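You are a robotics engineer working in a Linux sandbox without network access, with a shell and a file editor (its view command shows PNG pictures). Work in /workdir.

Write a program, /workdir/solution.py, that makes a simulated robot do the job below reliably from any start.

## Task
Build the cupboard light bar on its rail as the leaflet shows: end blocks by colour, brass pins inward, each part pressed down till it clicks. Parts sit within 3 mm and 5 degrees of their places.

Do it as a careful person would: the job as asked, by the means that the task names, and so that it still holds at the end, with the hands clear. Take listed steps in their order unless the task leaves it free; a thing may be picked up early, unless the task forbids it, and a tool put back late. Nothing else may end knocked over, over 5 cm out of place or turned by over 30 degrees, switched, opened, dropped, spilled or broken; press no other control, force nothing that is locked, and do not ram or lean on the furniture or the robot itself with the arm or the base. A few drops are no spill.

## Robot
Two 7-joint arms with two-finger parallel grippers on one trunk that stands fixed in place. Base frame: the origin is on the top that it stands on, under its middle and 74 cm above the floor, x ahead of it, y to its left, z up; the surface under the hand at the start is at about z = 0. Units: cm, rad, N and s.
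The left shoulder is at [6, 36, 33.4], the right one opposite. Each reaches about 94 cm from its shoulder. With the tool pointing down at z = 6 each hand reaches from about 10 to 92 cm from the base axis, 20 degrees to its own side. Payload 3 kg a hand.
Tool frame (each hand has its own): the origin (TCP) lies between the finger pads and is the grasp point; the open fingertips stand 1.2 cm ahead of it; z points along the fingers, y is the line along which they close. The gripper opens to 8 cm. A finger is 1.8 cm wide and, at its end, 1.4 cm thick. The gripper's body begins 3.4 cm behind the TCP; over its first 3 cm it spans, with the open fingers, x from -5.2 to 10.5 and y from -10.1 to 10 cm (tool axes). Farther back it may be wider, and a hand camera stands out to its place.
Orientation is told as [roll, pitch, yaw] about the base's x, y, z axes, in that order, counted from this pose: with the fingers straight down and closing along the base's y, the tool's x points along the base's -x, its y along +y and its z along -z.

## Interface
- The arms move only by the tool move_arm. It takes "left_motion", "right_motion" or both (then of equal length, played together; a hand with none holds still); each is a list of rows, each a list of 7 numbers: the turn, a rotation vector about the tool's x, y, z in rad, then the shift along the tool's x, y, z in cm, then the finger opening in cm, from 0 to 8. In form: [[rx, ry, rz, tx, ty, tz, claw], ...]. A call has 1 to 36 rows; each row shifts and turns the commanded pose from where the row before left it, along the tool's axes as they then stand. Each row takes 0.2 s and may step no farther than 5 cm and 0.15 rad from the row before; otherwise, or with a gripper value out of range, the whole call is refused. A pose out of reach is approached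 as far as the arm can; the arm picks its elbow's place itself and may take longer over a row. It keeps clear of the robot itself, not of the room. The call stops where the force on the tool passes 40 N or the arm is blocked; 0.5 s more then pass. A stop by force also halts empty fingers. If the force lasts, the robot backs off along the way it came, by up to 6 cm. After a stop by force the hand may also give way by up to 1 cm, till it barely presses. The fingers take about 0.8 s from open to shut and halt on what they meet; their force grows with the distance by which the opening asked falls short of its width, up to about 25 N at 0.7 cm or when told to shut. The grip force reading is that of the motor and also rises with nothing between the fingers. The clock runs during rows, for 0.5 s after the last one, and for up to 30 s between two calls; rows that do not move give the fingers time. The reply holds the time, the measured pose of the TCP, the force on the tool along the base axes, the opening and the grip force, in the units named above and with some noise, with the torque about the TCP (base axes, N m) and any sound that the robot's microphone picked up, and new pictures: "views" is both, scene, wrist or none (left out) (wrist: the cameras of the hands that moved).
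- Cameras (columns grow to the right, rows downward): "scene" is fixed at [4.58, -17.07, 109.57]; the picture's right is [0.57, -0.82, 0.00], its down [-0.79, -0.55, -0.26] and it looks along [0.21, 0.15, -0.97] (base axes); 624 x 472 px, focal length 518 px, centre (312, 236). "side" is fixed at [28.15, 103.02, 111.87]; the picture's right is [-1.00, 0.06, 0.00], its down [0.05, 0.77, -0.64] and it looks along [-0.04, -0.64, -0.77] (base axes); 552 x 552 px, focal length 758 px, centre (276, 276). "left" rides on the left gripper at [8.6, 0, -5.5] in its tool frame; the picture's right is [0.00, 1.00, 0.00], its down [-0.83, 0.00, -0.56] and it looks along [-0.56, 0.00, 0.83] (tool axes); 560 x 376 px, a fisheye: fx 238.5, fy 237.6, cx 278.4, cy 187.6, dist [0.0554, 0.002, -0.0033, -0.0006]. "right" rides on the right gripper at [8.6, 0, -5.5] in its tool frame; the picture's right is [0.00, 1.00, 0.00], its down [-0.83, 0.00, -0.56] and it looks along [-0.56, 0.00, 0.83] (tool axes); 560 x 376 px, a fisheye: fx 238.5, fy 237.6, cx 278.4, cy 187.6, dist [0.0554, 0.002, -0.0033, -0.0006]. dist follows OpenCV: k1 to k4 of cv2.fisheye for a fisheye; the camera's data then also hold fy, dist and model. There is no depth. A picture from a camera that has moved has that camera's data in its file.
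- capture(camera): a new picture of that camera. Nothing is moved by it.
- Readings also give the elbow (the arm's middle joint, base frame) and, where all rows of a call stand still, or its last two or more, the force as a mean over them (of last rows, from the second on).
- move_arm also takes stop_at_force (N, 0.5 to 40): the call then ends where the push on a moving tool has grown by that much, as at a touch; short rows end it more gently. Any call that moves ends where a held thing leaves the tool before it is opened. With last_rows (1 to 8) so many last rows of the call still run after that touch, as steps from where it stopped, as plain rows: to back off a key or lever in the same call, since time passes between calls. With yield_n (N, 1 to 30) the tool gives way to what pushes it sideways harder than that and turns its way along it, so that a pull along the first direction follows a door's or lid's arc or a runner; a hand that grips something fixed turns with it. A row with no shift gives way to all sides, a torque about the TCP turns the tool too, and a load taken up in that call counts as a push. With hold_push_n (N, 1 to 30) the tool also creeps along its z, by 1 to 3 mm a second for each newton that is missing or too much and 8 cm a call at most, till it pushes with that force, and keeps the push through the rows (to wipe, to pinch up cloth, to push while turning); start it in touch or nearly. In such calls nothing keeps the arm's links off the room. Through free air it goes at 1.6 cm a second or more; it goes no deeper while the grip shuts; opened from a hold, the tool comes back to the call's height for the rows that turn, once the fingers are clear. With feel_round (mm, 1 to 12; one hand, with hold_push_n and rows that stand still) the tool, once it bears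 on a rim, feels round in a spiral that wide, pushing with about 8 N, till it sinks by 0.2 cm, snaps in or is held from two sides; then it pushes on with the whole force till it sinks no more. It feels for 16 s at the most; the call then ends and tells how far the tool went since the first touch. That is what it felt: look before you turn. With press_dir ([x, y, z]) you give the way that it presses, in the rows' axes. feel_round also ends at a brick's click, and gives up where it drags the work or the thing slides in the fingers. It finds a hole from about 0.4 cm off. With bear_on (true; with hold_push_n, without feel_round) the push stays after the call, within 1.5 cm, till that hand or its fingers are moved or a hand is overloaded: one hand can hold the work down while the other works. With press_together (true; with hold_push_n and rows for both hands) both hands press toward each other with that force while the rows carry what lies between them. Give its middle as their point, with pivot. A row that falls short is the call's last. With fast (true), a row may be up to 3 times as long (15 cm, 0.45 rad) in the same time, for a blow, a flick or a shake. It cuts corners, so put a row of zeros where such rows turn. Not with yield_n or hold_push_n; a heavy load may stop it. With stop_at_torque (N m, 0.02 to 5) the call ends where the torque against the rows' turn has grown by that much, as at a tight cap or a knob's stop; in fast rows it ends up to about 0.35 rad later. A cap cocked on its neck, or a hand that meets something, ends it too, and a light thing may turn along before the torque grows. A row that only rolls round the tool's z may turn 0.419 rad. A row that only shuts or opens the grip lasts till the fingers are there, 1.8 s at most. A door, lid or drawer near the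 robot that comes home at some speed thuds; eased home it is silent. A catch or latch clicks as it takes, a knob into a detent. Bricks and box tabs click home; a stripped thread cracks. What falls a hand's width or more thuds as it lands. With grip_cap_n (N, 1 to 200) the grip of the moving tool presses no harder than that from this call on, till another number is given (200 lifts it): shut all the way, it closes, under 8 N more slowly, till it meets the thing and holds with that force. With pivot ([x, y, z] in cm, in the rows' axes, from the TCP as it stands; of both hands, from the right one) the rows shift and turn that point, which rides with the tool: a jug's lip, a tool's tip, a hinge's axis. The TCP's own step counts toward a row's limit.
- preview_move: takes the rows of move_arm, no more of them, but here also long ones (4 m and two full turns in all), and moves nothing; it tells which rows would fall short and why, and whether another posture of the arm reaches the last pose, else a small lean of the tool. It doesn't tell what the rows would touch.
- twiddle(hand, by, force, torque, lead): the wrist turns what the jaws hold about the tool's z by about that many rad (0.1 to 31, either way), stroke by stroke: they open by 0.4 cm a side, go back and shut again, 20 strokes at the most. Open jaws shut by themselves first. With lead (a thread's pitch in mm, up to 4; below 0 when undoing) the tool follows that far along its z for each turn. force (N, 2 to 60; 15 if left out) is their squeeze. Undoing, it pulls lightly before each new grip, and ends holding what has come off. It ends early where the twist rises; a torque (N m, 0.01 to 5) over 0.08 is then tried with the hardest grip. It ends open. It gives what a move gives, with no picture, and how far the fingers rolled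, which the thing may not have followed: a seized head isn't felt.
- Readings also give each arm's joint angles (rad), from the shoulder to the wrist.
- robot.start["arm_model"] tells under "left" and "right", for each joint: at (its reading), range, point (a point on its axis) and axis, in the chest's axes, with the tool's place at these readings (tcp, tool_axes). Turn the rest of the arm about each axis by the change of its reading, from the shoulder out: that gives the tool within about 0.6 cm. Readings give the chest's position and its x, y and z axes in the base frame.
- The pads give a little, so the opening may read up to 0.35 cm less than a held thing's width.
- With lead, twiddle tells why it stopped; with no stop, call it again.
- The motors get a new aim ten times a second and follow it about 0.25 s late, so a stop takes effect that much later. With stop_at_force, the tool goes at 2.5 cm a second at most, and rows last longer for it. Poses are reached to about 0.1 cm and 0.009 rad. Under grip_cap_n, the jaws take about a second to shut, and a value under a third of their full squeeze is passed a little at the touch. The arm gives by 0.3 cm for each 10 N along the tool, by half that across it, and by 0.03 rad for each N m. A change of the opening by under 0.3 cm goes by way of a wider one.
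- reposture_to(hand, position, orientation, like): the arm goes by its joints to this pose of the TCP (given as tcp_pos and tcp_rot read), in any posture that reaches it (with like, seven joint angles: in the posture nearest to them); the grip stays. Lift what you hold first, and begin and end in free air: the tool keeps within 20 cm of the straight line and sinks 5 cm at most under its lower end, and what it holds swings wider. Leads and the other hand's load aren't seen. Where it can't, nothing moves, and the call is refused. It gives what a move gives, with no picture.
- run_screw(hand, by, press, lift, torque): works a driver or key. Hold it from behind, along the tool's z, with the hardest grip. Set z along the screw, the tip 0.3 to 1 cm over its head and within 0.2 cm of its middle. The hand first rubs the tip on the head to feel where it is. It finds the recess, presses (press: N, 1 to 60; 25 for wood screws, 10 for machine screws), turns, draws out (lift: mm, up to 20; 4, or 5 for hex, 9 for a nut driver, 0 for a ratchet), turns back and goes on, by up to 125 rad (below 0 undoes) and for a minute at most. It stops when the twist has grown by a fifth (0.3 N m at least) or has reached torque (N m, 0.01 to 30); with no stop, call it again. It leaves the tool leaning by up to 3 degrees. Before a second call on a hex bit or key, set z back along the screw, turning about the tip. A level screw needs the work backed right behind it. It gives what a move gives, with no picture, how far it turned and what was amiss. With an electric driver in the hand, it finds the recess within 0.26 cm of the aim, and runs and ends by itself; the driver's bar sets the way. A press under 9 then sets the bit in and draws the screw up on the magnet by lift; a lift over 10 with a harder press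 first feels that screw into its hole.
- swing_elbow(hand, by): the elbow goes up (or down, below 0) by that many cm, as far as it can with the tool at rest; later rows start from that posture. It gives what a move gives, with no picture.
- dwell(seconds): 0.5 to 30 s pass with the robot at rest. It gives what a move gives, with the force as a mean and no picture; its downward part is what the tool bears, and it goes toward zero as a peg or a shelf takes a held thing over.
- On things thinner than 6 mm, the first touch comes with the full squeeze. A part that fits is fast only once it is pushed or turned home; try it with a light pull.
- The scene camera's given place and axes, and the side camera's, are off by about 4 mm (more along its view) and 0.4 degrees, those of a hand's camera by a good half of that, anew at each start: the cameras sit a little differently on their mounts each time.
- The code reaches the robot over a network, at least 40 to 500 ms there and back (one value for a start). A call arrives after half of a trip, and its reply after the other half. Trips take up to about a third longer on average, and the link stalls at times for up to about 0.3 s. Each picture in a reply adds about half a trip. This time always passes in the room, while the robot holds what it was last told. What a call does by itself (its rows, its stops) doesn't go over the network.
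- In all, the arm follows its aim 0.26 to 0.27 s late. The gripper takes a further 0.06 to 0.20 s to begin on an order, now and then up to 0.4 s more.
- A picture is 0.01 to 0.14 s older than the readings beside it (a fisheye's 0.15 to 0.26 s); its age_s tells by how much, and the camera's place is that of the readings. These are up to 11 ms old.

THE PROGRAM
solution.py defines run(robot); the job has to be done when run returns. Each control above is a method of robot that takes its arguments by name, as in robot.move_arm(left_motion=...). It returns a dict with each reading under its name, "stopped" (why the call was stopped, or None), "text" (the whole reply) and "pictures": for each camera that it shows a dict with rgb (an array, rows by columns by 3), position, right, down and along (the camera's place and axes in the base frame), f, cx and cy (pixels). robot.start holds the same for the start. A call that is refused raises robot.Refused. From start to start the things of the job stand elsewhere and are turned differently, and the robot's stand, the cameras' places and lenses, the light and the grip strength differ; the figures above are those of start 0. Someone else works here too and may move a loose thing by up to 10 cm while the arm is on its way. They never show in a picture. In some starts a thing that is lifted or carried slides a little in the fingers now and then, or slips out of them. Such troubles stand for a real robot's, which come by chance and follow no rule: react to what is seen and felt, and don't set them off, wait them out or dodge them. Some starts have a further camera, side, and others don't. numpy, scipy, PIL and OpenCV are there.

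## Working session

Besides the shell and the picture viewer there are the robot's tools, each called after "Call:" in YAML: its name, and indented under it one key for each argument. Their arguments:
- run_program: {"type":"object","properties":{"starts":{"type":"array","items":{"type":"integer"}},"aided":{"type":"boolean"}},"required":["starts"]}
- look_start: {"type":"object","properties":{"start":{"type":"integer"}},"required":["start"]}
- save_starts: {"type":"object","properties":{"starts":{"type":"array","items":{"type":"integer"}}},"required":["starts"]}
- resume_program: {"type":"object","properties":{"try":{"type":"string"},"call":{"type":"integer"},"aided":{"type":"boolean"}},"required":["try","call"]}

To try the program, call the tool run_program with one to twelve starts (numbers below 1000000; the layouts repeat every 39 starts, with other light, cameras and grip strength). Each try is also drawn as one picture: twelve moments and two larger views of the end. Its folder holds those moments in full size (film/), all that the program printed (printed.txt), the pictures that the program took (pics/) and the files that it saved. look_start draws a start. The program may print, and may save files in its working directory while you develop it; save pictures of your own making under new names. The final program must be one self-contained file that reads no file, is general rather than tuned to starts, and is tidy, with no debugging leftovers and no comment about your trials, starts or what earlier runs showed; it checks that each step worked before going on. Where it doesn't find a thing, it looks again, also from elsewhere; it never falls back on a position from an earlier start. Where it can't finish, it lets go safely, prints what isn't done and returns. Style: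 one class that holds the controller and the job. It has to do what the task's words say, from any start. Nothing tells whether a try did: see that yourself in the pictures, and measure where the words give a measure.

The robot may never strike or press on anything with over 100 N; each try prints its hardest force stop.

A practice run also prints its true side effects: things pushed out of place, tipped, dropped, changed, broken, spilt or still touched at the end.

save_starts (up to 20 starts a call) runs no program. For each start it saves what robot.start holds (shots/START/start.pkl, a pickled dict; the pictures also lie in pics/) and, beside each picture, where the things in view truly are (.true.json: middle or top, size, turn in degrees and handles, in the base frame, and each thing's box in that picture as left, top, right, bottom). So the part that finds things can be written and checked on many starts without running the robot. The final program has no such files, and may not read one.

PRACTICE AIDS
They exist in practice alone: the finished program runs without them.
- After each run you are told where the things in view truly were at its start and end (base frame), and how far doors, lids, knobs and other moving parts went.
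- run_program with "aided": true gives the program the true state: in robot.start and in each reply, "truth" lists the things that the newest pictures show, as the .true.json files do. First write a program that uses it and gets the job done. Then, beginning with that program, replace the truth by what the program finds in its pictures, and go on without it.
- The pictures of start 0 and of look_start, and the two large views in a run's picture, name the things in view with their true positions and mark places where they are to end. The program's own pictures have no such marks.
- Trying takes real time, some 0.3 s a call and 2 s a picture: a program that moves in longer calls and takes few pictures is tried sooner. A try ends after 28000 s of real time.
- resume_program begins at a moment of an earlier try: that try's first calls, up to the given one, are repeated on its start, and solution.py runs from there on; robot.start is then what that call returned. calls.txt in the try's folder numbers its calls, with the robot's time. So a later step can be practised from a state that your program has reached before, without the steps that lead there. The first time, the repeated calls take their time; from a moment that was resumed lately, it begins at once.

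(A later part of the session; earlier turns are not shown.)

```bash
cd /workdir/runs/048_start1016; grep -n "pop\|sits\|SEATED\|MOUNT cover\|SLIDE\|press \|heard" log.txt | sed -n '1,200p' | tail -70 | cut -c1-260; cat printed.txt | head -30 | cut -c1-200
```

```text
7:  77 heard snap
8:  press 12 [0.06 0.01 0.03] CLICK [0.4, -0.4, 0.6]
9:  80 SEATED lamp 1 
15:  109 heard snap
16:  press 12 [0.   0.03 0.  ] CLICK [-0.7, 0.3, 1.7]
17:  111 SEATED lamp 2 
23:  148 heard snap
24:  press 12 [0.   0.01 0.02] CLICK [0.4, 0.4, -0.3]
25:  151 SEATED lamp 3 
33:  224 heard snap
34:  press 12 [0.05 0.01 0.03] CLICK [0.0, -0.8, 0.2]
35:  227 SEATED lamp 4 
41:  257 heard snap
42:  press 12 [ 0.    0.   -0.02] CLICK [0.3, 0.8, 0.9]
43:  260 SEATED power block 5 
53:  350 heard snap
54:  press 12 [ 0.   -0.04  0.02] CLICK [0.1, 0.2, 0.4]
55:  352 SEATED sensor block 6 
61:  press 12 [-0.02  0.    0.54]  [0.8, 0.4, 0.3]
62:  390 REPLY ['the right tool went since the first touch: [0.0, -0.03, -0.08]', 'heard: snap', 'stopped in row 3 (right hand): it sank and bears again, or is held from two sides; the commanded pose is now the measured one']
63:  press feel [0.01 0.01 0.04] CLICK [-1.4, -0.8, 1.3]
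64:  393 SEATED link 7 
70:  421 heard snap
71:  press 12 [0.04 0.   0.02] CLICK [-0.7, -0.6, 0.9]
72:  424 SEATED link 8 
82:  539 heard snap
83:  press 12 [-0.02 -0.07  0.02] CLICK [-0.9, -0.7, 1.5]
84:  542 SEATED link 9 
92:  608 heard snap
93:  press 12 [ 0.02 -0.04  0.02] CLICK [-0.3, 0.2, -0.2]
94:  611 SEATED link 10 
102:  press 12 [-0.05  0.02  0.55]  [-0.5, 0.1, 1.1]
103:  686 REPLY ['the right tool went since the first touch: [-0.05, -0.04, -0.53]', 'heard: snap', 'stopped in row 3 (right hand): it sank and bears again, or is held from two sides; the commanded pose is now the measured one']
104:  press feel [ 0.02 -0.01 -0.  ] CLICK [-1.1, -0.8, 1.9]
105:  689 SEATED link 11 
106:689 MOUNT cover [41.9 23. ] -> [29.7 21.   0.5]  right cost 2.0 grip [ 0.  -0.   2.2] [0. 0.] [0. 0.] q [ 1.   0.8 -0.   1.6  0.   0.8 -0.6]
111:  721 heard snap
112:  press 12 [-0.07  0.06 -0.  ] CLICK [-0.5, 0.7, 0.7]
113:  724 SEATED cover 12 
114:724 MOUNT cover [10.2  5.7] -> [29.7  1.   0.5]  right cost 6.4 grip [0.  0.  2.4] [-0.2  0. ] [-0.2 -0. ] q [ 0.2  0.5  1.1  2.6 -0.7  0.5 -1.6]
119:  758 REPLY ['heard: pop', "stopped in row 21 (right hand): the force on the tool changed by as much as was asked; the commanded pose now lies on the row's line, as far along as the tool g"]
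120:  press 12 [-0.01  0.02 -0.01]  [-0.3, 0.8, 0.9]
124:  press 12 [-0.    0.07  0.04]  [0.5, -0.9, 0.4]
128:  802 heard snap
129:  press 12 [ 0.04 -0.01  0.03] CLICK [-0.8, -0.8, 0.3]
130:  805 SEATED cover 13 CLICKS 12
131:805 SLIDE cover [29.9 -8.9] -> [29.9 -8.9  0.5] up [-0.  0.  1.] -> [-0.  0.  1.] right cost 9.3 grip [-0.3  0.2  3.7] [-0.38  0.  ] [-0.38  0.  ] q [ 0.9  0.1 -0.   2.6 -0.1  0.8 -3.2]
132:  817 sits #53 cover 15.0 sup 0.81 ev 39 [ 0.12 -0.12  0.1 ] rail 0.81
133:  824 sits #54 cover 15.0 sup 0.77 ev 34 [ 0.13 -0.14  0.13] rail 0.77
134:824 SLIDE link [ 29.9 -14. ] -> [ 29.9 -14.    1.9] up [-0.  0.  1.] -> [-0.  0.  1.] left cost 1.9 grip [ 0.2 -0.   2.6] [0. 0.] [0. 0.] q [ 1.1  0.4 -0.   2.2 -0.   0.5 -0.4]
135:  841 sits #55 link 20.0 sup 0.97 ev 30 [0.2  0.   0.29] rail 0.67
136:  848 sits #56 link 20.0 sup 1.00 ev 32 [0.17 0.02 0.24] rail 0.72
137:848 SLIDE link [29.8 -3.9] -> [29.8 -3.9  1.9] up [-0.  0.  1.] -> [-0.  0.  1.] left cost 0.7 grip [-0.1 -0.   2.6] [0. 0.] [0. 0.] q [ 1.   0.2 -0.   2.5  0.   0.4 -0.5]
138:  853 sits #57 link 10.0 sup 1.00 ev 40 [ 0.05 -0.    0.03] rail 0.86
139:  860 sits #58 link 10.0 sup 1.00 ev 40 [ 0.07 -0.01  0.08] rail 0.86
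140:860 SLIDE sensor block [ 29.7 -16. ] -> [ 29.7 -16.    0.5] up [-0.  0.  1.] -> [-0.  0.  1.] left cost 4.5 grip [-1.  -0.1  2.6] [0. 0.] [0. 0.] q [ 1.1  0.5 -0.   2.1 -0.   0.6 -0.7]
141:  865 sits #59 sensor block 22.05 sup 0.65 ev 11 [ 0.23 -0.05  0.32] rail 0.80
142:  871 sits #60 sensor block 22.05 sup 0.53 ev 2 [ 0.24 -0.    0.27] rail 0.83
Setback: the sensor block is not where it was.
The cover did not click in at 5 cm along the rail.
The cover did not click in at -5 cm along the rail.
Setback: no sensor block lies ready.
Setback: no sensor block lies ready.
Setback: no sensor block lies ready.
Setback: no sensor block lies ready.
Setback: no sensor block lies ready.
Setback: no sensor block lies ready.
Setback: no sensor block lies ready.
Setback: no sensor block lies ready.
Setback: no sensor block lies ready.
Setback: no sensor block lies ready.
Setback: no sensor block lies ready.
Setback: no sensor block lies ready.
Not done: a sensor block is not mounted; a cover is not mounted; a cover is not mounted.
```

```bash
cd /workdir/runs; grep -l "pop" 0[3-4]*/log.txt | head -30; for f in $(grep -l "pop" 0[3-4]*/log.txt); do echo "== $f"; grep -B3 -A3 "pop" $f | cut -c1-200 | head -24; done | head -150
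```

```text
035_start10/log.txt
035_start6/log.txt
037_start30/log.txt
041_start32/log.txt
043_start36/log.txt
048_start1016/log.txt
048_start1026/log.txt
== 035_start10/log.txt
  before None [-0.   -0.04  1.85]  [0.2, 0.4, -0.9]
  1478 heard snap
  press 12 [-0.02 -0.05 -0.03] CLICK [1.0, 0.1, 2.2]
  1479 REPLY ['heard: pop']
  1480 SEATED cover 14 CLICKS 13
1480 SLIDE cover [24.3 21.9] -> [24.3 21.9  0.5] up [ 0. -0.  1.] -> [ 0. -0.  1.] left cost 9.8 grip [-0.1 -0.1  3.8] [-0.55  0.  ] [-0.55  0.  ] q [ 0.6 -0.1  0.   2.9  0.   0.9 -3.1]
  1497 heard snap
== 035_start6/log.txt
  before None [-0.09  0.01  1.02]  [0.4, 0.0, -0.2]
  1167 heard snap
  press 12 [ 0.03 -0.    0.04] CLICK [0.0, -0.7, 0.2]
  1168 REPLY ['heard: pop']
  1170 SEATED link 7 CLICKS 6
1170 SLIDE link [23.8 76.7] -> [23.8 76.7  1.9] up [-0.  0.  1.] -> [-0.  0.  1.] left cost 0.0 grip [  5.8 -14.6   0.7] [0. 0.] [0. 0.] q [-1.   0.5 -0.   2.1 -0.   0.5 -2.3]
  1190 SETBACK the link was not felt left (array([37.58, 84.27,  1.65]), 0.0)
== 037_start30/log.txt
  press feel [-0.18 -0.18  0.15]  [-1.1, 0.6, 4.1]
  578 heard snap
  meas #29 rail 0.77 [ 0.26 -0.14] -0.34 | firm 0.47 [-0.78  0.05] | loose 0.67 [-0.39 -0.68] 7.6 LOOSE op 1.68
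  580 REPLY ['heard: pop']
  before None [0.02 0.03 1.04] CLICK [0.2, 0.3, 0.7]
  press 12 [ 0.16 -0.02  0.34] CLICK [-0.9, -0.4, -0.2]
  587 SEATED link 8 CLICKS 7
== 041_start32/log.txt
  before None [-0.03 -0.05  1.02]  [0.6, 1.0, 0.4]
  470 heard snap
  press 12 [-0.01  0.    0.02] CLICK [-0.7, -0.8, 1.3]
  471 REPLY ['heard: pop']
  473 SEATED link 9 CLICKS 8
473 SLIDE link [27.5  8.5] -> [27.5  8.5  1.9] up [-0. -0.  1.] -> [-0. -0.  1.] right cost 0.7 grip [-0.  -0.   2.6] [0. 0.] [0. 0.] q [ 1.1  0.3 -0.   2.4  0.   0.5 -1.3]
  480 SWUNG right [ 0.7   0.    0.42  2.39 -0.    0.76 -0.28] -> [ 1.12  0.   -0.    2.39 -0.    0.76 -1.33] got [ 0.69  0.    0.43  2.39  0.    0.75 -1.33] gaps [np.float64(23.3), np.float64(5.2)] he
== 043_start36/log.txt
  before None [ 0.03 -0.01  0.89]  [-0.6, -0.8, -0.4]
  277 heard snap
  press 12 [ 0.   -0.01  0.01] CLICK [-0.2, -0.7, 1.3]
  279 REPLY ['heard: pop']
  280 SEATED lamp 4 CLICKS 3
280 SLIDE lamp [28.8 19.7] -> [28.8 19.7  0.5] up [ 0. -0.  1.] -> [ 0. -0.  1.] right cost 0.9 grip [ 0.  -0.   2.6] [0. 0.] [0. 0.] q [ 1.2  0.5 -0.   2.   0.   0.6 -0.4]
  290 sits #16 lamp -15.0 sup 0.94 ev 72 [-0.04 -0.01  0.03] rail 0.96
== 048_start1016/log.txt
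  meas #47 rail 0.89 [-0.11  0.1 ] 0.03 | firm 0.77 [-0.02 -0.04] | loose 0.61 [-0.62 -0.26] 1.9  op 3.53
  meas #48 rail 0.74 [-0.  0.] -0.03 | firm 0.65 [-0.16 -0.05] | loose 0.59 [-0.08 -0.06] 0.8  op 3.53
  before None [0.04 0.01 1.63]  [0.6, 0.7, -0.7]
  758 REPLY ['heard: pop', "stopped in row 21 (right hand): the force on the tool changed by as much as was asked; the commanded pose now lies on the row's line, as far along as the tool g"]
  press 12 [-0.01  0.02 -0.01]  [-0.3, 0.8, 0.9]
  meas #49 rail 0.65 [ 0.   -0.01] -0.01 | firm 0.79 [-0.14 -0.03] | loose 0.48 [-0.6 -0.2] 0.3  op 3.53
  meas #50 rail 0.67 [-0. -0.] 0.07 | firm 0.64 [-0.16 -0.03] | loose 0.56 [-0.08 -0.08] 0.9  op 3.53
== 048_start1026/log.txt
941 survey #51 views 14 loose 4 lost 0 seated 11 wall 74.5 rail [27.41 11.52] 89.3 sup 0.71 goal False cpu 69
941 LAY cover [27.3 16.7] -> [16.   3.5  0.2] up [0.02 0.06 1.  ] -> [0.02 0.06 1.  ] right cost 6.6 grip [0.  0.1 2.1] [0. 0.] [0. 0.] q [ 0.6  0.5  0.5  2.1 -0.5  0.6 -0. ]
  pre #52 sup 0.86 [-0.03 -0.14] -0.1
  970 REPLY ['heard: pop']
  1067 tumbled #53 cover views 4 spot [16.    3.41  1.15] middle [16.03  3.45  1.15] up [0. 0. 1.] yaw -0 sup 0.82 ev 194
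1067 survey #54 views 14 loose 4 lost 0 seated 11 wall 74.5 rail [27.4  11.51] 89.3 sup 0.80 goal False cpu 86
1067 MOUNT cover [15.1 14. ] -> [27.3  6.5  0.5]  right cost 3.5 grip [ 0.  -0.   2.2] [0. 0.] [0. 0.] q [ 0.5  0.5  0.8  2.3 -0.8  0.6 -1. ]
```

```bash
cd /workdir/runs; sed -n '106,132p' 048_start1016/log.txt | cut -c1-230; echo; grep -n "" 048_start1026/log.txt | sed -n '/SEATED link 11/,$p' | cut -c1-230 | head -70; ls 048_start1016 | grep -v pkl
```

```text
689 MOUNT cover [41.9 23. ] -> [29.7 21.   0.5]  right cost 2.0 grip [ 0.  -0.   2.2] [0. 0.] [0. 0.] q [ 1.   0.8 -0.   1.6  0.   0.8 -0.6]
  pre #43 sup 0.81 [ 0.05 -0.04] -0.5
  meas #44 rail 0.96 [ 0.02 -0.05] 0.00 | firm 0.88 [0.   0.05] | loose 0.65 [-0.02  0.04] 0.1  op 3.52
  meas #45 rail 0.92 [ 0.   -0.02] -0.01 | firm 0.65 [-0.04  0.05] | loose 0.46 [-0.07  0.02] 0.2  op 3.52
  before None [0.03 0.   1.6 ]  [0.3, -0.5, -0.8]
  721 heard snap
  press 12 [-0.07  0.06 -0.  ] CLICK [-0.5, 0.7, 0.7]
  724 SEATED cover 12 
724 MOUNT cover [10.2  5.7] -> [29.7  1.   0.5]  right cost 6.4 grip [0.  0.  2.4] [-0.2  0. ] [-0.2 -0. ] q [ 0.2  0.5  1.1  2.6 -0.7  0.5 -1.6]
  pre #46 sup 0.85 [ 0.26 -0.12] 0.3
  meas #47 rail 0.89 [-0.11  0.1 ] 0.03 | firm 0.77 [-0.02 -0.04] | loose 0.61 [-0.62 -0.26] 1.9  op 3.53
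  meas #48 rail 0.74 [-0.  0.] -0.03 | firm 0.65 [-0.16 -0.05] | loose 0.59 [-0.08 -0.06] 0.8  op 3.53
  before None [0.04 0.01 1.63]  [0.6, 0.7, -0.7]
  758 REPLY ['heard: pop', "stopped in row 21 (right hand): the force on the tool changed by as much as was asked; the commanded pose now lies on the row's line, as far along as the tool g"]
  press 12 [-0.01  0.02 -0.01]  [-0.3, 0.8, 0.9]
  meas #49 rail 0.65 [ 0.   -0.01] -0.01 | firm 0.79 [-0.14 -0.03] | loose 0.48 [-0.6 -0.2] 0.3  op 3.53
  meas #50 rail 0.67 [-0. -0.] 0.07 | firm 0.64 [-0.16 -0.03] | loose 0.56 [-0.08 -0.08] 0.9  op 3.53
  before None [-0.   -0.03  1.61]  [0.0, -0.4, -0.5]
  press 12 [-0.    0.07  0.04]  [0.5, -0.9, 0.4]
  meas #51 rail 0.90 [0.03 0.01] -0.11 | firm 0.80 [-0.07 -0.06] | loose 0.59 [-0.13 -0.03] 0.4  op 3.53
  meas #52 rail 0.87 [-0.02  0.02] 0.02 | firm 0.80 [ 0.08 -0.04] | loose 0.55 [0.06 0.01] 0.6  op 3.53
  before None [0.01 0.02 1.61]  [-0.6, 0.0, -0.3]
  802 heard snap
  press 12 [ 0.04 -0.01  0.03] CLICK [-0.8, -0.8, 0.3]
  805 SEATED cover 13 CLICKS 12
805 SLIDE cover [29.9 -8.9] -> [29.9 -8.9  0.5] up [-0.  0.  1.] -> [-0.  0.  1.] right cost 9.3 grip [-0.3  0.2  3.7] [-0.38  0.  ] [-0.38  0.  ] q [ 0.9  0.1 -0.   2.6 -0.1  0.8 -3.2]
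  817 sits #53 cover 15.0 sup 0.81 ev 39 [ 0.12 -0.12  0.1 ] rail 0.81

103:  768 SEATED link 11 
104:768 MOUNT cover [ 34.2 -21.3] -> [27.3 -3.5  0.5]  left cost 2.0 grip [-0.  -0.   2.2] [0. 0.] [-0.  0.] q [ 1.1  0.6  0.   1.9 -0.   0.6 -0.6]
105:  pre #43 sup 0.79 [-0.08 -0.01] -0.4
106:  meas #44 rail 0.97 [-0.02  0.03] -0.05 | firm 0.83 [-0.1  -0.01] | loose 0.57 [-0.12  0.01] 0.4  op 3.56
107:  meas #45 rail 0.93 [ 0.   -0.01] -0.03 | firm 0.76 [-0.01  0.02] | loose 0.53 [0.04 0.06] -0.0  op 3.56
108:  before None [-0.03 -0.04  1.58]  [-0.3, 0.3, -0.6]
109:  press 12 [-0.01 -0.06 -0.03]  [0.2, 1.1, 1.7]
110:  meas #46 rail 0.87 [0.01 0.03] 0.00 | firm 0.76 [-0.08  0.01] | loose 0.54 [-0.08  0.02] 0.7  op 3.56
111:  meas #47 rail 0.93 [-0.03 -0.02] 0.05 | firm 0.73 [-0.02 -0.  ] | loose 0.57 [0.01 0.04] 0.1  op 3.56
112:  before None [ 0.03 -0.04  1.68]  [-1.0, -0.5, -0.2]
113:  press 12 [-0.01 -0.02 -0.03]  [-0.6, -0.4, 0.2]
114:  meas #48 rail 0.83 [0.04 0.05] -0.13 | firm 0.77 [0.02 0.01] | loose 0.57 [0.04 0.04] 0.0  op 3.56
115:  837 it found no way there; nothing moved
116:  meas #49 rail 0.89 [0.02 0.  ] 0.03 | firm 0.80 [-0.01 -0.  ] | loose 0.61 [0.04 0.06] 0.1  op 3.56
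117:  before None [0.02 0.06 1.57]  [0.0, 0.4, -1.1]
118:  press 12 [-0.07 -0.   -0.03]  [-0.8, 0.3, 1.2]
119:  856 REPLY ["left hand out of reach, approached as far as the arm can: row 3 (row 3: the arm would meet the robot's body; short by 0.7 cm and 0.0 rad)"]
120:  860 REPLY ["left hand out of reach, approached as far as the arm can: row 2 (row 2: the arm would meet the robot's body; short by 0.7 cm and 0.0 rad)"]
121:  860 REPLY ["left hand out of reach, approached as far as the arm can: row 1 (row 1: the arm would meet the robot's body; short by 1.5 cm and 0.0 rad)"]
122:  861 REPLY ["left hand out of reach, approached as far as the arm can: row 1 (row 1: the arm would meet the robot's body; short by 1.3 cm and 0.0 rad)"]
123:  862 REPLY ["left hand out of reach, approached as far as the arm can: row 1 (row 1: the arm would meet the robot's body; short by 3.9 cm and 0.0 rad)"]
124:  863 REPLY ["left hand out of reach, approached as far as the arm can: row 1 (row 1: the arm would meet the robot's body; short by 4.0 cm and 0.0 rad)"]
125:  941 tumbled #50 cover views 4 spot [26.75 16.54  3.69] middle [27.36 16.63  1.6 ] up [0.02 0.06 1.  ] yaw 89 sup 0.68 ev 111
126:941 survey #51 views 14 loose 4 lost 0 seated 11 wall 74.5 rail [27.41 11.52] 89.3 sup 0.71 goal False cpu 69
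127:941 LAY cover [27.3 16.7] -> [16.   3.5  0.2] up [0.02 0.06 1.  ] -> [0.02 0.06 1.  ] right cost 6.6 grip [0.  0.1 2.1] [0. 0.] [0. 0.] q [ 0.6  0.5  0.5  2.1 -0.5  0.6 -0. ]
128:  pre #52 sup 0.86 [-0.03 -0.14] -0.1
129:  970 REPLY ['heard: pop']
130:  1067 tumbled #53 cover views 4 spot [16.    3.41  1.15] middle [16.03  3.45  1.15] up [0. 0. 1.] yaw -0 sup 0.82 ev 194
131:1067 survey #54 views 14 loose 4 lost 0 seated 11 wall 74.5 rail [27.4  11.51] 89.3 sup 0.80 goal False cpu 86
132:1067 MOUNT cover [15.1 14. ] -> [27.3  6.5  0.5]  right cost 3.5 grip [ 0.  -0.   2.2] [0. 0.] [0. 0.] q [ 0.5  0.5  0.8  2.3 -0.8  0.6 -1. ]
133:  pre #55 sup 0.82 [-0.09 -0.04] 0.4
134:  meas #56 rail 0.94 [-0.08  0.  ] 0.07 | firm 0.82 [0.03 0.01] | loose 0.59 [0.05 0.02] -0.4  op 3.54
135:  meas #57 rail 0.93 [0.01 0.01] 0.01 | firm 0.82 [-0.02  0.01] | loose 0.61 [-0.   -0.01] -0.2  op 3.54
136:  before None [-0.05 -0.04  1.59]  [0.0, -0.5, 0.5]
137:  press 12 [0.04 0.04 0.04]  [-0.4, 0.0, 0.9]
138:  meas #58 rail 0.91 [-0.01 -0.02] 0.01 | firm 0.90 [ 0.02 -0.  ] | loose 0.74 [ 0.07 -0.06] -0.1  op 3.54
139:  meas #59 rail 0.88 [-0.  0.] 0.04 | firm 0.77 [-0.02 -0.01] | loose 0.57 [-0.01  0.02] -0.4  op 3.54
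140:  before None [-0.02  0.    1.58]  [-0.4, 0.5, 0.2]
141:  1132 heard snap
142:  press 12 [-0.01 -0.07  0.02] CLICK [-0.7, 0.4, 0.5]
143:  1135 SEATED cover 12 CLICKS 11
144:1135 SLIDE cover [27.5 16.4] -> [27.5 16.4  0.5] up [-0.  0.  1.] -> [-0.  0.  1.] left cost 10.1 grip [0.2 0.2 3.8] [0.5 0. ] [0.5 0. ] q [ 0.8  0.  -0.   2.7 -0.   0.9 -0. ]
145:  1149 sits #60 cover 5.0 sup 0.83 ev 36 [-0.02  0.01  0.07] rail 0.89
146:  1156 sits #61 cover 5.0 sup 0.88 ev 42 [-0.01  0.02  0.04] rail 0.86
147:1156 SLIDE link [27.5 21.5] -> [27.5 21.5  1.9] up [-0.  0.  1.] -> [-0.  0.  1.] right cost 2.4 grip [-0.   0.   2.6] [0. 0.] [0. 0.] q [ 1.2  0.5  0.   2.   0.   0.6 -1.9]
148:  1171 sits #62 link 10.0 sup 1.00 ev 40 [-0.04 -0.06  0.21] rail 0.81
149:  1177 heard snap
150:  1178 sits #63 link 10.0 sup 1.00 ev 40 [-0.02 -0.11  0.16] rail 0.81
151:1178 MOUNT cover [16.   3.4] -> [27.7 26.5  0.5]  right cost 3.7 grip [0.  0.  2.2] [0. 0.] [-0. -0.] q [ 0.6  0.2  0.6  2.7 -0.4  0.3 -1.5]
152:  pre #64 sup 0.82 [ 0.07 -0.  ] 0.2
153:  meas #65 rail 0.74 [0.1  0.07] -0.10 | firm 0.67 [ 0.01 -0.04] | loose 0.48 [-0.07  0.2 ] 3.4  op 3.55
154:  meas #66 rail 0.76 [-0.02 -0.  ] -0.04 | firm 0.68 [ 0.09 -0.02] | loose 0.46 [ 0.02 -0.09] 0.3  op 3.55
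155:  before None [-0.03 -0.07  1.6 ]  [-0.3, -0.4, 0.6]
156:  1209 heard snap
157:  press 12 [0.   0.02 0.01] CLICK [-0.5, -0.8, 1.9]
158:  1212 SEATED cover 13 
159:  1241 looked round #67 [43.41  8.29] 18
160:  1260 looked round #68 [42.15 20.16] 24
161:1260 LAY cover [42.2 20.2] -> [36.   9.6  0. ]  left cost 3.5 grip [ 0.  -0.   2.2] [0. 0.] [0. 0.] q [ 0.4  0.1 -0.   2.7  0.   0.3  0.3]
162:  pre #69 sup 0.78 [-0.05 -0.07] -0.4
163:1297 MOUNT cover [36.   9.6] -> [27.3 -3.4  0.5]  left cost 1.2 grip [ 0.  -0.   2.2] [0. 0.] [-0. -0.] q [ 0.7  0.2 -0.   2.7  0.   0.3 -0.9]
164:  pre #70 sup 0.83 [-0.04  0.11] -0.4
165:  meas #71 rail 0.96 [-0.08  0.05] -0.10 | firm 0.79 [-0.01  0.03] | loose 0.61 [-0.04  0.02] 0.4  op 3.57
166:  meas #72 rail 0.96 [-0.04 -0.01] 0.01 | firm 0.70 [0.06 0.05] | loose 0.49 [0.06 0.01] 0.2  op 3.57
167:  before None [0.01 0.   1.66]  [-0.1, 0.4, 0.0]
168:  1330 heard snap
169:  press 12 [0.06 0.05 0.01] CLICK [0.6, 0.2, 1.5]
170:  1333 SEATED cover 14 
171:1333 LAY cover [43.4  8.3] -> [36.   7.5  0. ]  left cost 3.6 grip [ 0.  -0.   2.2] [0. 0.] [0. 0.] q [ 0.6  0.3  0.   2.5 -0.   0.4  0.5]
172:  pre #73 sup 0.76 [-0.03 -0.05] -0.2
calls.txt
film
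film.png
log.txt
pics
printed.txt
solution.py
```

```bash
cd /workdir/runs; for r in 035_start10 041_start32 043_start36 037_start30; do echo == $r; grep -A14 "heard: pop" $r/log.txt | cut -c1-170; done
```

```text
== 035_start10
  1479 REPLY ['heard: pop']
  1480 SEATED cover 14 CLICKS 13
1480 SLIDE cover [24.3 21.9] -> [24.3 21.9  0.5] up [ 0. -0.  1.] -> [ 0. -0.  1.] left cost 9.8 grip [-0.1 -0.1  3.8] [-0.55  0.  ] [-0.55  0.  ] q [ 0.6 -0.1  0.   2.9 
  1497 heard snap
  1530 looked round #65 [46.01  1.41] 12
1530 LAY cover [46.4  0.5] -> [30.  -3.1  0. ]  right cost 4.0 grip [-0.  -0.   2.2] [0. 0.] [-0.  0.] q [ 0.7  0.4  0.1  2.2 -0.1  0.5  0.3]
  pre #66 sup 0.92 [ 0.02 -0.07] 0.0
1578 MOUNT cover [30. -3.] -> [22.7 -8.1  0.5]  left cost 1.5 grip [-0.  -0.   2.2] [0. 0.] [-0. -0.] q [ 1.   0.3  0.   2.5  0.   0.3 -0.6]
  pre #67 sup 0.84 [ 0.03 -0.  ] -0.4
  meas #68 rail 0.92 [-0.19  0.06] -0.10 | firm 0.75 [ 0.04 -0.03] | loose 0.61 [-0.09 -0.13] 0.5  op 3.53
  meas #69 rail 0.93 [-0.02 -0.01] -0.00 | firm 0.76 [ 0.08 -0.03] | loose 0.67 [-0.01 -0.11] -0.0  op 3.53
  before None [-0.03  0.04  1.63]  [-0.2, 0.3, -0.1]
  1617 heard snap
  press 12 [0.05 0.05 0.05] CLICK [0.7, 0.0, 1.1]
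  1620 SEATED cover 15 
== 041_start32
  471 REPLY ['heard: pop']
  473 SEATED link 9 CLICKS 8
473 SLIDE link [27.5  8.5] -> [27.5  8.5  1.9] up [-0. -0.  1.] -> [-0. -0.  1.] right cost 0.7 grip [-0.  -0.   2.6] [0. 0.] [0. 0.] q [ 1.1  0.3 -0.   2.4  0.   0.5 -1.
  480 SWUNG right [ 0.7   0.    0.42  2.39 -0.    0.76 -0.28] -> [ 1.12  0.   -0.    2.39 -0.    0.76 -1.33] got [ 0.69  0.    0.43  2.39  0.    0.75 -1.33] gaps [np.floa
  481 sits #32 link 10.0 sup 1.00 ev 40 [-0.01 -0.02  0.03] rail 0.83
  487 heard snap
  488 sits #33 link 10.0 sup 1.00 ev 40 [ 0.01  0.03 -0.07] rail 0.81
488 MOUNT link [50.5 36.6] -> [ 24.4 -11.3   1.9]  left cost 5.3 grip [-0.  -0.   1.8] [0. 0.] [-0.  0.] q [ 0.3  0.3 -0.3  2.6  0.2  0.3  1.6]
  pre #34 sup 1.00 [0.12 0.12] 0.3
  meas #35 rail 0.85 [-0.07  0.05] -0.43 | firm 0.91 [-0.01 -0.03] | loose 0.70 [-0.23  0.17] 1.6  op 1.75
  meas #36 rail 0.88 [-0.01  0.  ] -0.00 | firm 1.00 [ 0.   -0.02] | loose 0.80 [-0.28  0.21] 2.4  op 1.75
  before None [0.01 0.05 1.  ]  [0.1, 0.6, -0.8]
  526 heard snap
  press 12 [-0.    0.01  0.01] CLICK [-0.6, 0.2, 0.4]
  529 SEATED link 10 
== 043_start36
  279 REPLY ['heard: pop']
  280 SEATED lamp 4 CLICKS 3
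280 SLIDE lamp [28.8 19.7] -> [28.8 19.7  0.5] up [ 0. -0.  1.] -> [ 0. -0.  1.] right cost 0.9 grip [ 0.  -0.   2.6] [0. 0.] [0. 0.] q [ 1.2  0.5 -0.   2.   0.   0.6 -0.
  290 sits #16 lamp -15.0 sup 0.94 ev 72 [-0.04 -0.01  0.03] rail 0.96
  297 heard snap
  298 sits #17 lamp -15.0 sup 0.91 ev 67 [-0.03  0.01  0.03] rail 0.91
298 MOUNT power block [36.2 34.1] -> [28.9 26.9  0.5]  right cost 6.3 grip [-0. -0.  2.] [0.25 0.  ] [ 0.25 -0.  ] q [1.1 1.  0.1 1.3 0.2 0.8 1.8]
  pre #18 sup 0.96 [-0.01  0.01] 0.8
  meas #19 rail 0.95 [ 0.02 -0.02] -0.09 | firm 0.59 [-0.03 -0.07] | loose 0.58 [-0.01  0.04] -2.2  op 2.74
  meas #20 rail 0.93 [-0.02  0.02] 0.03 | firm 0.65 [-0.   -0.05] | loose 0.58 [0.1  0.15] -0.8  op 2.74
  before None [ 0.02 -0.03  0.75]  [-0.5, 0.2, -0.8]
  336 heard snap
  press 12 [-0.03 -0.01  0.04] CLICK [-0.2, -0.7, 1.0]
  339 SEATED power block 5 
339 MOUNT sensor block [ 36.9 -25.6] -> [ 28.2 -17.2   0.5]  left cost 5.0 grip [-0.  -0.   1.8] [0. 0.] [0. 0.] q [ 1.1  0.8 -0.   1.6  0.   0.8 -0.4]
== 037_start30
  580 REPLY ['heard: pop']
  before None [0.02 0.03 1.04] CLICK [0.2, 0.3, 0.7]
  press 12 [ 0.16 -0.02  0.34] CLICK [-0.9, -0.4, -0.2]
  587 SEATED link 8 CLICKS 7
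587 SLIDE link [28.2  4.9] -> [28.2  4.9  1.9] up [0. 0. 1.] -> [0. 0. 1.] left cost 1.3 grip [0.  0.  2.6] [0. 0.] [0. 0.] q [ 0.9  0.  -0.   2.8 -0.   0.3 -0.6]
601 SLIDE lamp [28.2 -0.1] -> [28.2 -0.1  0.5] up [-0. -0.  1.] -> [-0. -0.  1.] left cost 0.0 grip [-0.  -0.   2.6] [0. 0.] [0. 0.] q [ 1.   0.2 -0.   2.6  0.   0.3 -2.4
616 SLIDE lamp [28.3  9.9] -> [28.3  9.9  0.5] up [-0. -0.  1.] -> [-0. -0.  1.] right cost 0.8 grip [-0.  -0.   2.6] [0. 0.] [0. 0.] q [1.1 0.3 0.  2.4 0.  0.4 1.7]
642 SLIDE link [28.2 -5.1] -> [28.2 -5.1  1.9] up [-0. -0.  1.] -> [-0. -0.  1.] right cost 1.4 grip [-0.  -0.   2.6] [0. 0.] [0. 0.] q [ 0.9  0.  -0.   2.8  0.   0.3 -3.
661 SLIDE sensor block [28.1 -7.1] -> [28.1 -7.1  0.5] up [-0. -0.  1.] -> [-0. -0.  1.] left cost 3.7 grip [-1.  -0.   2.6] [0. 0.] [0. 0.] q [ 1.1  0.3  0.   2.4  0.   
686 SLIDE lamp [28.4 19.9] -> [28.4 19.9  0.5] up [-0. -0.  1.] -> [-0. -0.  1.] left cost 4.1 grip [-0.  -0.   2.6] [0. 0.] [0. 0.] q [-0.2  0.3  1.   2.6  2.4 -0.4  0.4
702 SLIDE lamp [28.5 29.9] -> [28.5 29.9  0.5] up [0. 0. 1.] -> [0. 0. 1.] left cost 4.2 grip [0.  0.  2.6] [0. 0.] [0. 0.] q [ 1.2  0.2 -1.1  2.8 -2.4 -0.3  1.7]
722 MOUNT link [53.4 43. ] -> [28.3 14.9  1.9]  left cost 5.8 grip [-0.  -0.   1.8] [0. 0.] [ 0. -0.] q [ 0.5  0.4 -0.5  2.4  0.5  0.4 -2.5]
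  pre #30 sup 0.89 [0.03 0.03] 1.3
  749 REPLY ['stopped in row 11 (left hand): the held thing left the tool; the commanded pose is now the measured one']
  749 SETBACK the link is not in the hand left (array([45.24, 34.01,  6.05]), 0.02)
```

```bash
cd /workdir/runs; grep -h "sits #" */log.txt | awk '{$1="";$3="";print}' | sort -k2,2 | cut -c1-100; grep -n "def look" -A12 ../dev/sight.py | head -40; grep -n "def middle" -A4 ../dev/sight.py; grep -n "def lies_flat" -A4 ../dev/sight.py; grep -n "def nearest_place" -A12 ../dev/*.py | head -30
```

```text
 sits  cover -15.0 sup 0.45 ev -7 [ 0. -0.03 0.05] rail 0.79
 sits  cover 15.0 sup 0.70 ev 31 [0.14 0.19 0.24] rail 0.88
 sits  cover 15.0 sup 0.77 ev 34 [ 0.13 -0.14 0.13] rail 0.77
 sits  cover 15.0 sup 0.78 ev 43 [0.14 0.22 0.33] rail 0.87
 sits  cover 15.0 sup 0.81 ev 39 [ 0.12 -0.12 0.1 ] rail 0.81
 sits  cover 5.0 sup 0.76 ev 40 [0.13 0.22 0.28] rail 0.89
 sits  cover 5.0 sup 0.77 ev 42 [0.15 0.22 0.3 ] rail 0.87
 sits  cover 5.0 sup 0.83 ev 36 [-0.02 0.01 0.07] rail 0.89
 sits  cover 5.0 sup 0.88 ev 42 [-0.01 0.02 0.04] rail 0.86
 sits  lamp -15.0 sup 0.91 ev 67 [-0.03 0.01 0.03] rail 0.91
 sits  lamp -15.0 sup 0.94 ev 72 [-0.04 -0.01 0.03] rail 0.96
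 sits  lamp -15.0 sup 0.96 ev 67 [-0.05 0.02 -0.06] rail 0.78
 sits  lamp -15.0 sup 0.97 ev 69 [-0.06 0.03 -0.09] rail 0.78
 sits  lamp -5.0 sup 0.96 ev 67 [-0.06 0.02 -0.07] rail 0.77
 sits  lamp -5.0 sup 0.98 ev 70 [-0.04 0.02 -0.05] rail 0.76
 sits  link -10.0 sup 0.96 ev 37 [-0.03 0.01 0.07] rail 0.86
 sits  link -10.0 sup 0.96 ev 37 [-0.04 0.02 0.1 ] rail 0.84
 sits  link -20.0 sup 0.85 ev 28 [-0.1 0. 0.18] rail 0.84
 sits  link -20.0 sup 0.86 ev 29 [-0.11 -0.02 0.16] rail 0.82
 sits  link 0.0 sup 0.91 ev 27 [-0.05 0.01 0.1 ] rail 0.82
 sits  link 0.0 sup 0.95 ev 30 [-0.1 0.03 0.17] rail 0.83
 sits  link 10.0 sup 0.89 ev 25 [-0.02 0.05 -0.04] rail 0.70
 sits  link 10.0 sup 0.91 ev 26 [-0. 0.04 -0.01] rail 0.74
 sits  link 10.0 sup 1.00 ev 40 [ 0.01 0.03 -0.07] rail 0.81
 sits  link 10.0 sup 1.00 ev 40 [ 0.05 -0. 0.03] rail 0.86
 sits  link 10.0 sup 1.00 ev 40 [ 0.07 -0.01 0.08] rail 0.86
 sits  link 10.0 sup 1.00 ev 40 [-0.01 -0.02 0.03] rail 0.83
 sits  link 10.0 sup 1.00 ev 40 [-0.02 -0.11 0.16] rail 0.81
 sits  link 10.0 sup 1.00 ev 40 [-0.04 -0.06 0.21] rail 0.81
 sits  link 20.0 sup 0.96 ev 30 [-0.07 -0.02 -0.06] rail 0.71
 sits  link 20.0 sup 0.97 ev 30 [0.2 0. 0.29] rail 0.67
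 sits  link 20.0 sup 0.99 ev 33 [-0.04 -0.04 0.07] rail 0.71
 sits  link 20.0 sup 1.00 ev 32 [0.17 0.02 0.24] rail 0.72
 sits  power block -22.05 sup 0.80 ev 15 [-0.18 -0. 0.25] rail 0.84
 sits  power block -22.05 sup 0.83 ev 16 [-0.12 0. 0.26] rail 0.83
 sits  sensor block 22.05 sup 0.53 ev 2 [ 0.24 -0. 0.27] rail 0.83
 sits  sensor block 22.05 sup 0.65 ev 11 [ 0.23 -0.05 0.32] rail 0.80
 sits  sensor block 22.05 sup 0.71 ev 10 [0.12 0.01 0.47] rail 0.69
 sits  sensor block 22.05 sup 0.76 ev 13 [ 0.12 -0.02 0.44] rail 0.77
132:    def look(self, camera):
133-        reply = self.robot.capture(camera=camera)
134-        self.listen(reply)
135-        return self.view_of(camera, reply['pictures'][camera])
136-
137-    def view_of(self, camera, picture):
138-        frame = np.eye(4)
139-        frame[:3] = np.transpose([picture[key] for key in ('right', 'down', 'along', 'position')])
140-        fisheye = picture.get('model') == 'fisheye'
141-        lens = (lambda angle: angle * np.polyval([*picture['dist'][::-1], 1], angle * angle)) if fisheye else np.tan
142-        focal, centre = np.array([(picture['f'], picture.get('fy', picture['f'])), (picture['cx'], picture['cy'])])
143-        view = SimpleNamespace(camera=camera, frame=frame, rgb=picture['rgb'], lens=lens, focal=focal, centre=centre)
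144-        height, width = view.rgb.shape[:2]
40:def middle(thing):
41-    return thing.pose[:3, 3] + thing.pose[:3, 2] * SIZE[thing.kind][2] / 2
42-
43-
44-def lies_flat(thing):
44:def lies_flat(thing):
45-    return thing.pose[2, 2] > 0.995 and thing.pose[2, 3] < 0.3
46-
47-
48-def flattened(frame):
../dev/plan.py:226:    def nearest_place(self, kind, frame):
../dev/plan.py-227-        """The free place, in the rail's frame, that is nearest to a part in this pose."""
../dev/plan.py-228-        places = [place @ pose(yaw=flip) for place in self.free_places(kind) for flip in (0, np.pi)[:1 if 'block' in kind else 2]]
../dev/plan.py-229-        return min(places, key=lambda place: np.linalg.norm(self.rail.pose @ place - frame))
../dev/plan.py-230-
../dev/plan.py-231-    def leeway(self, place):
../dev/plan.py-232-        """The way along the rail (1, -1 or 0) in which a part that comes down between the lamps has no neighbour."""
../dev/plan.py-233-        apart = np.array([place[0, 3] - part.place[0, 3] for part in self.seated if part.kind == 'lamp'])
../dev/plan.py-234-        return np.sign(apart[(abs(apart) > 6) & (abs(apart) < 11)]).sum()
../dev/plan.py-235-
../dev/plan.py-236-    def best_places(self, part):
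../dev/plan.py-237-        """The free places in which this part has least often failed to click, either way round where that is allowed."""
../dev/plan.py-238-        places = self.free_places(part.kind)
```

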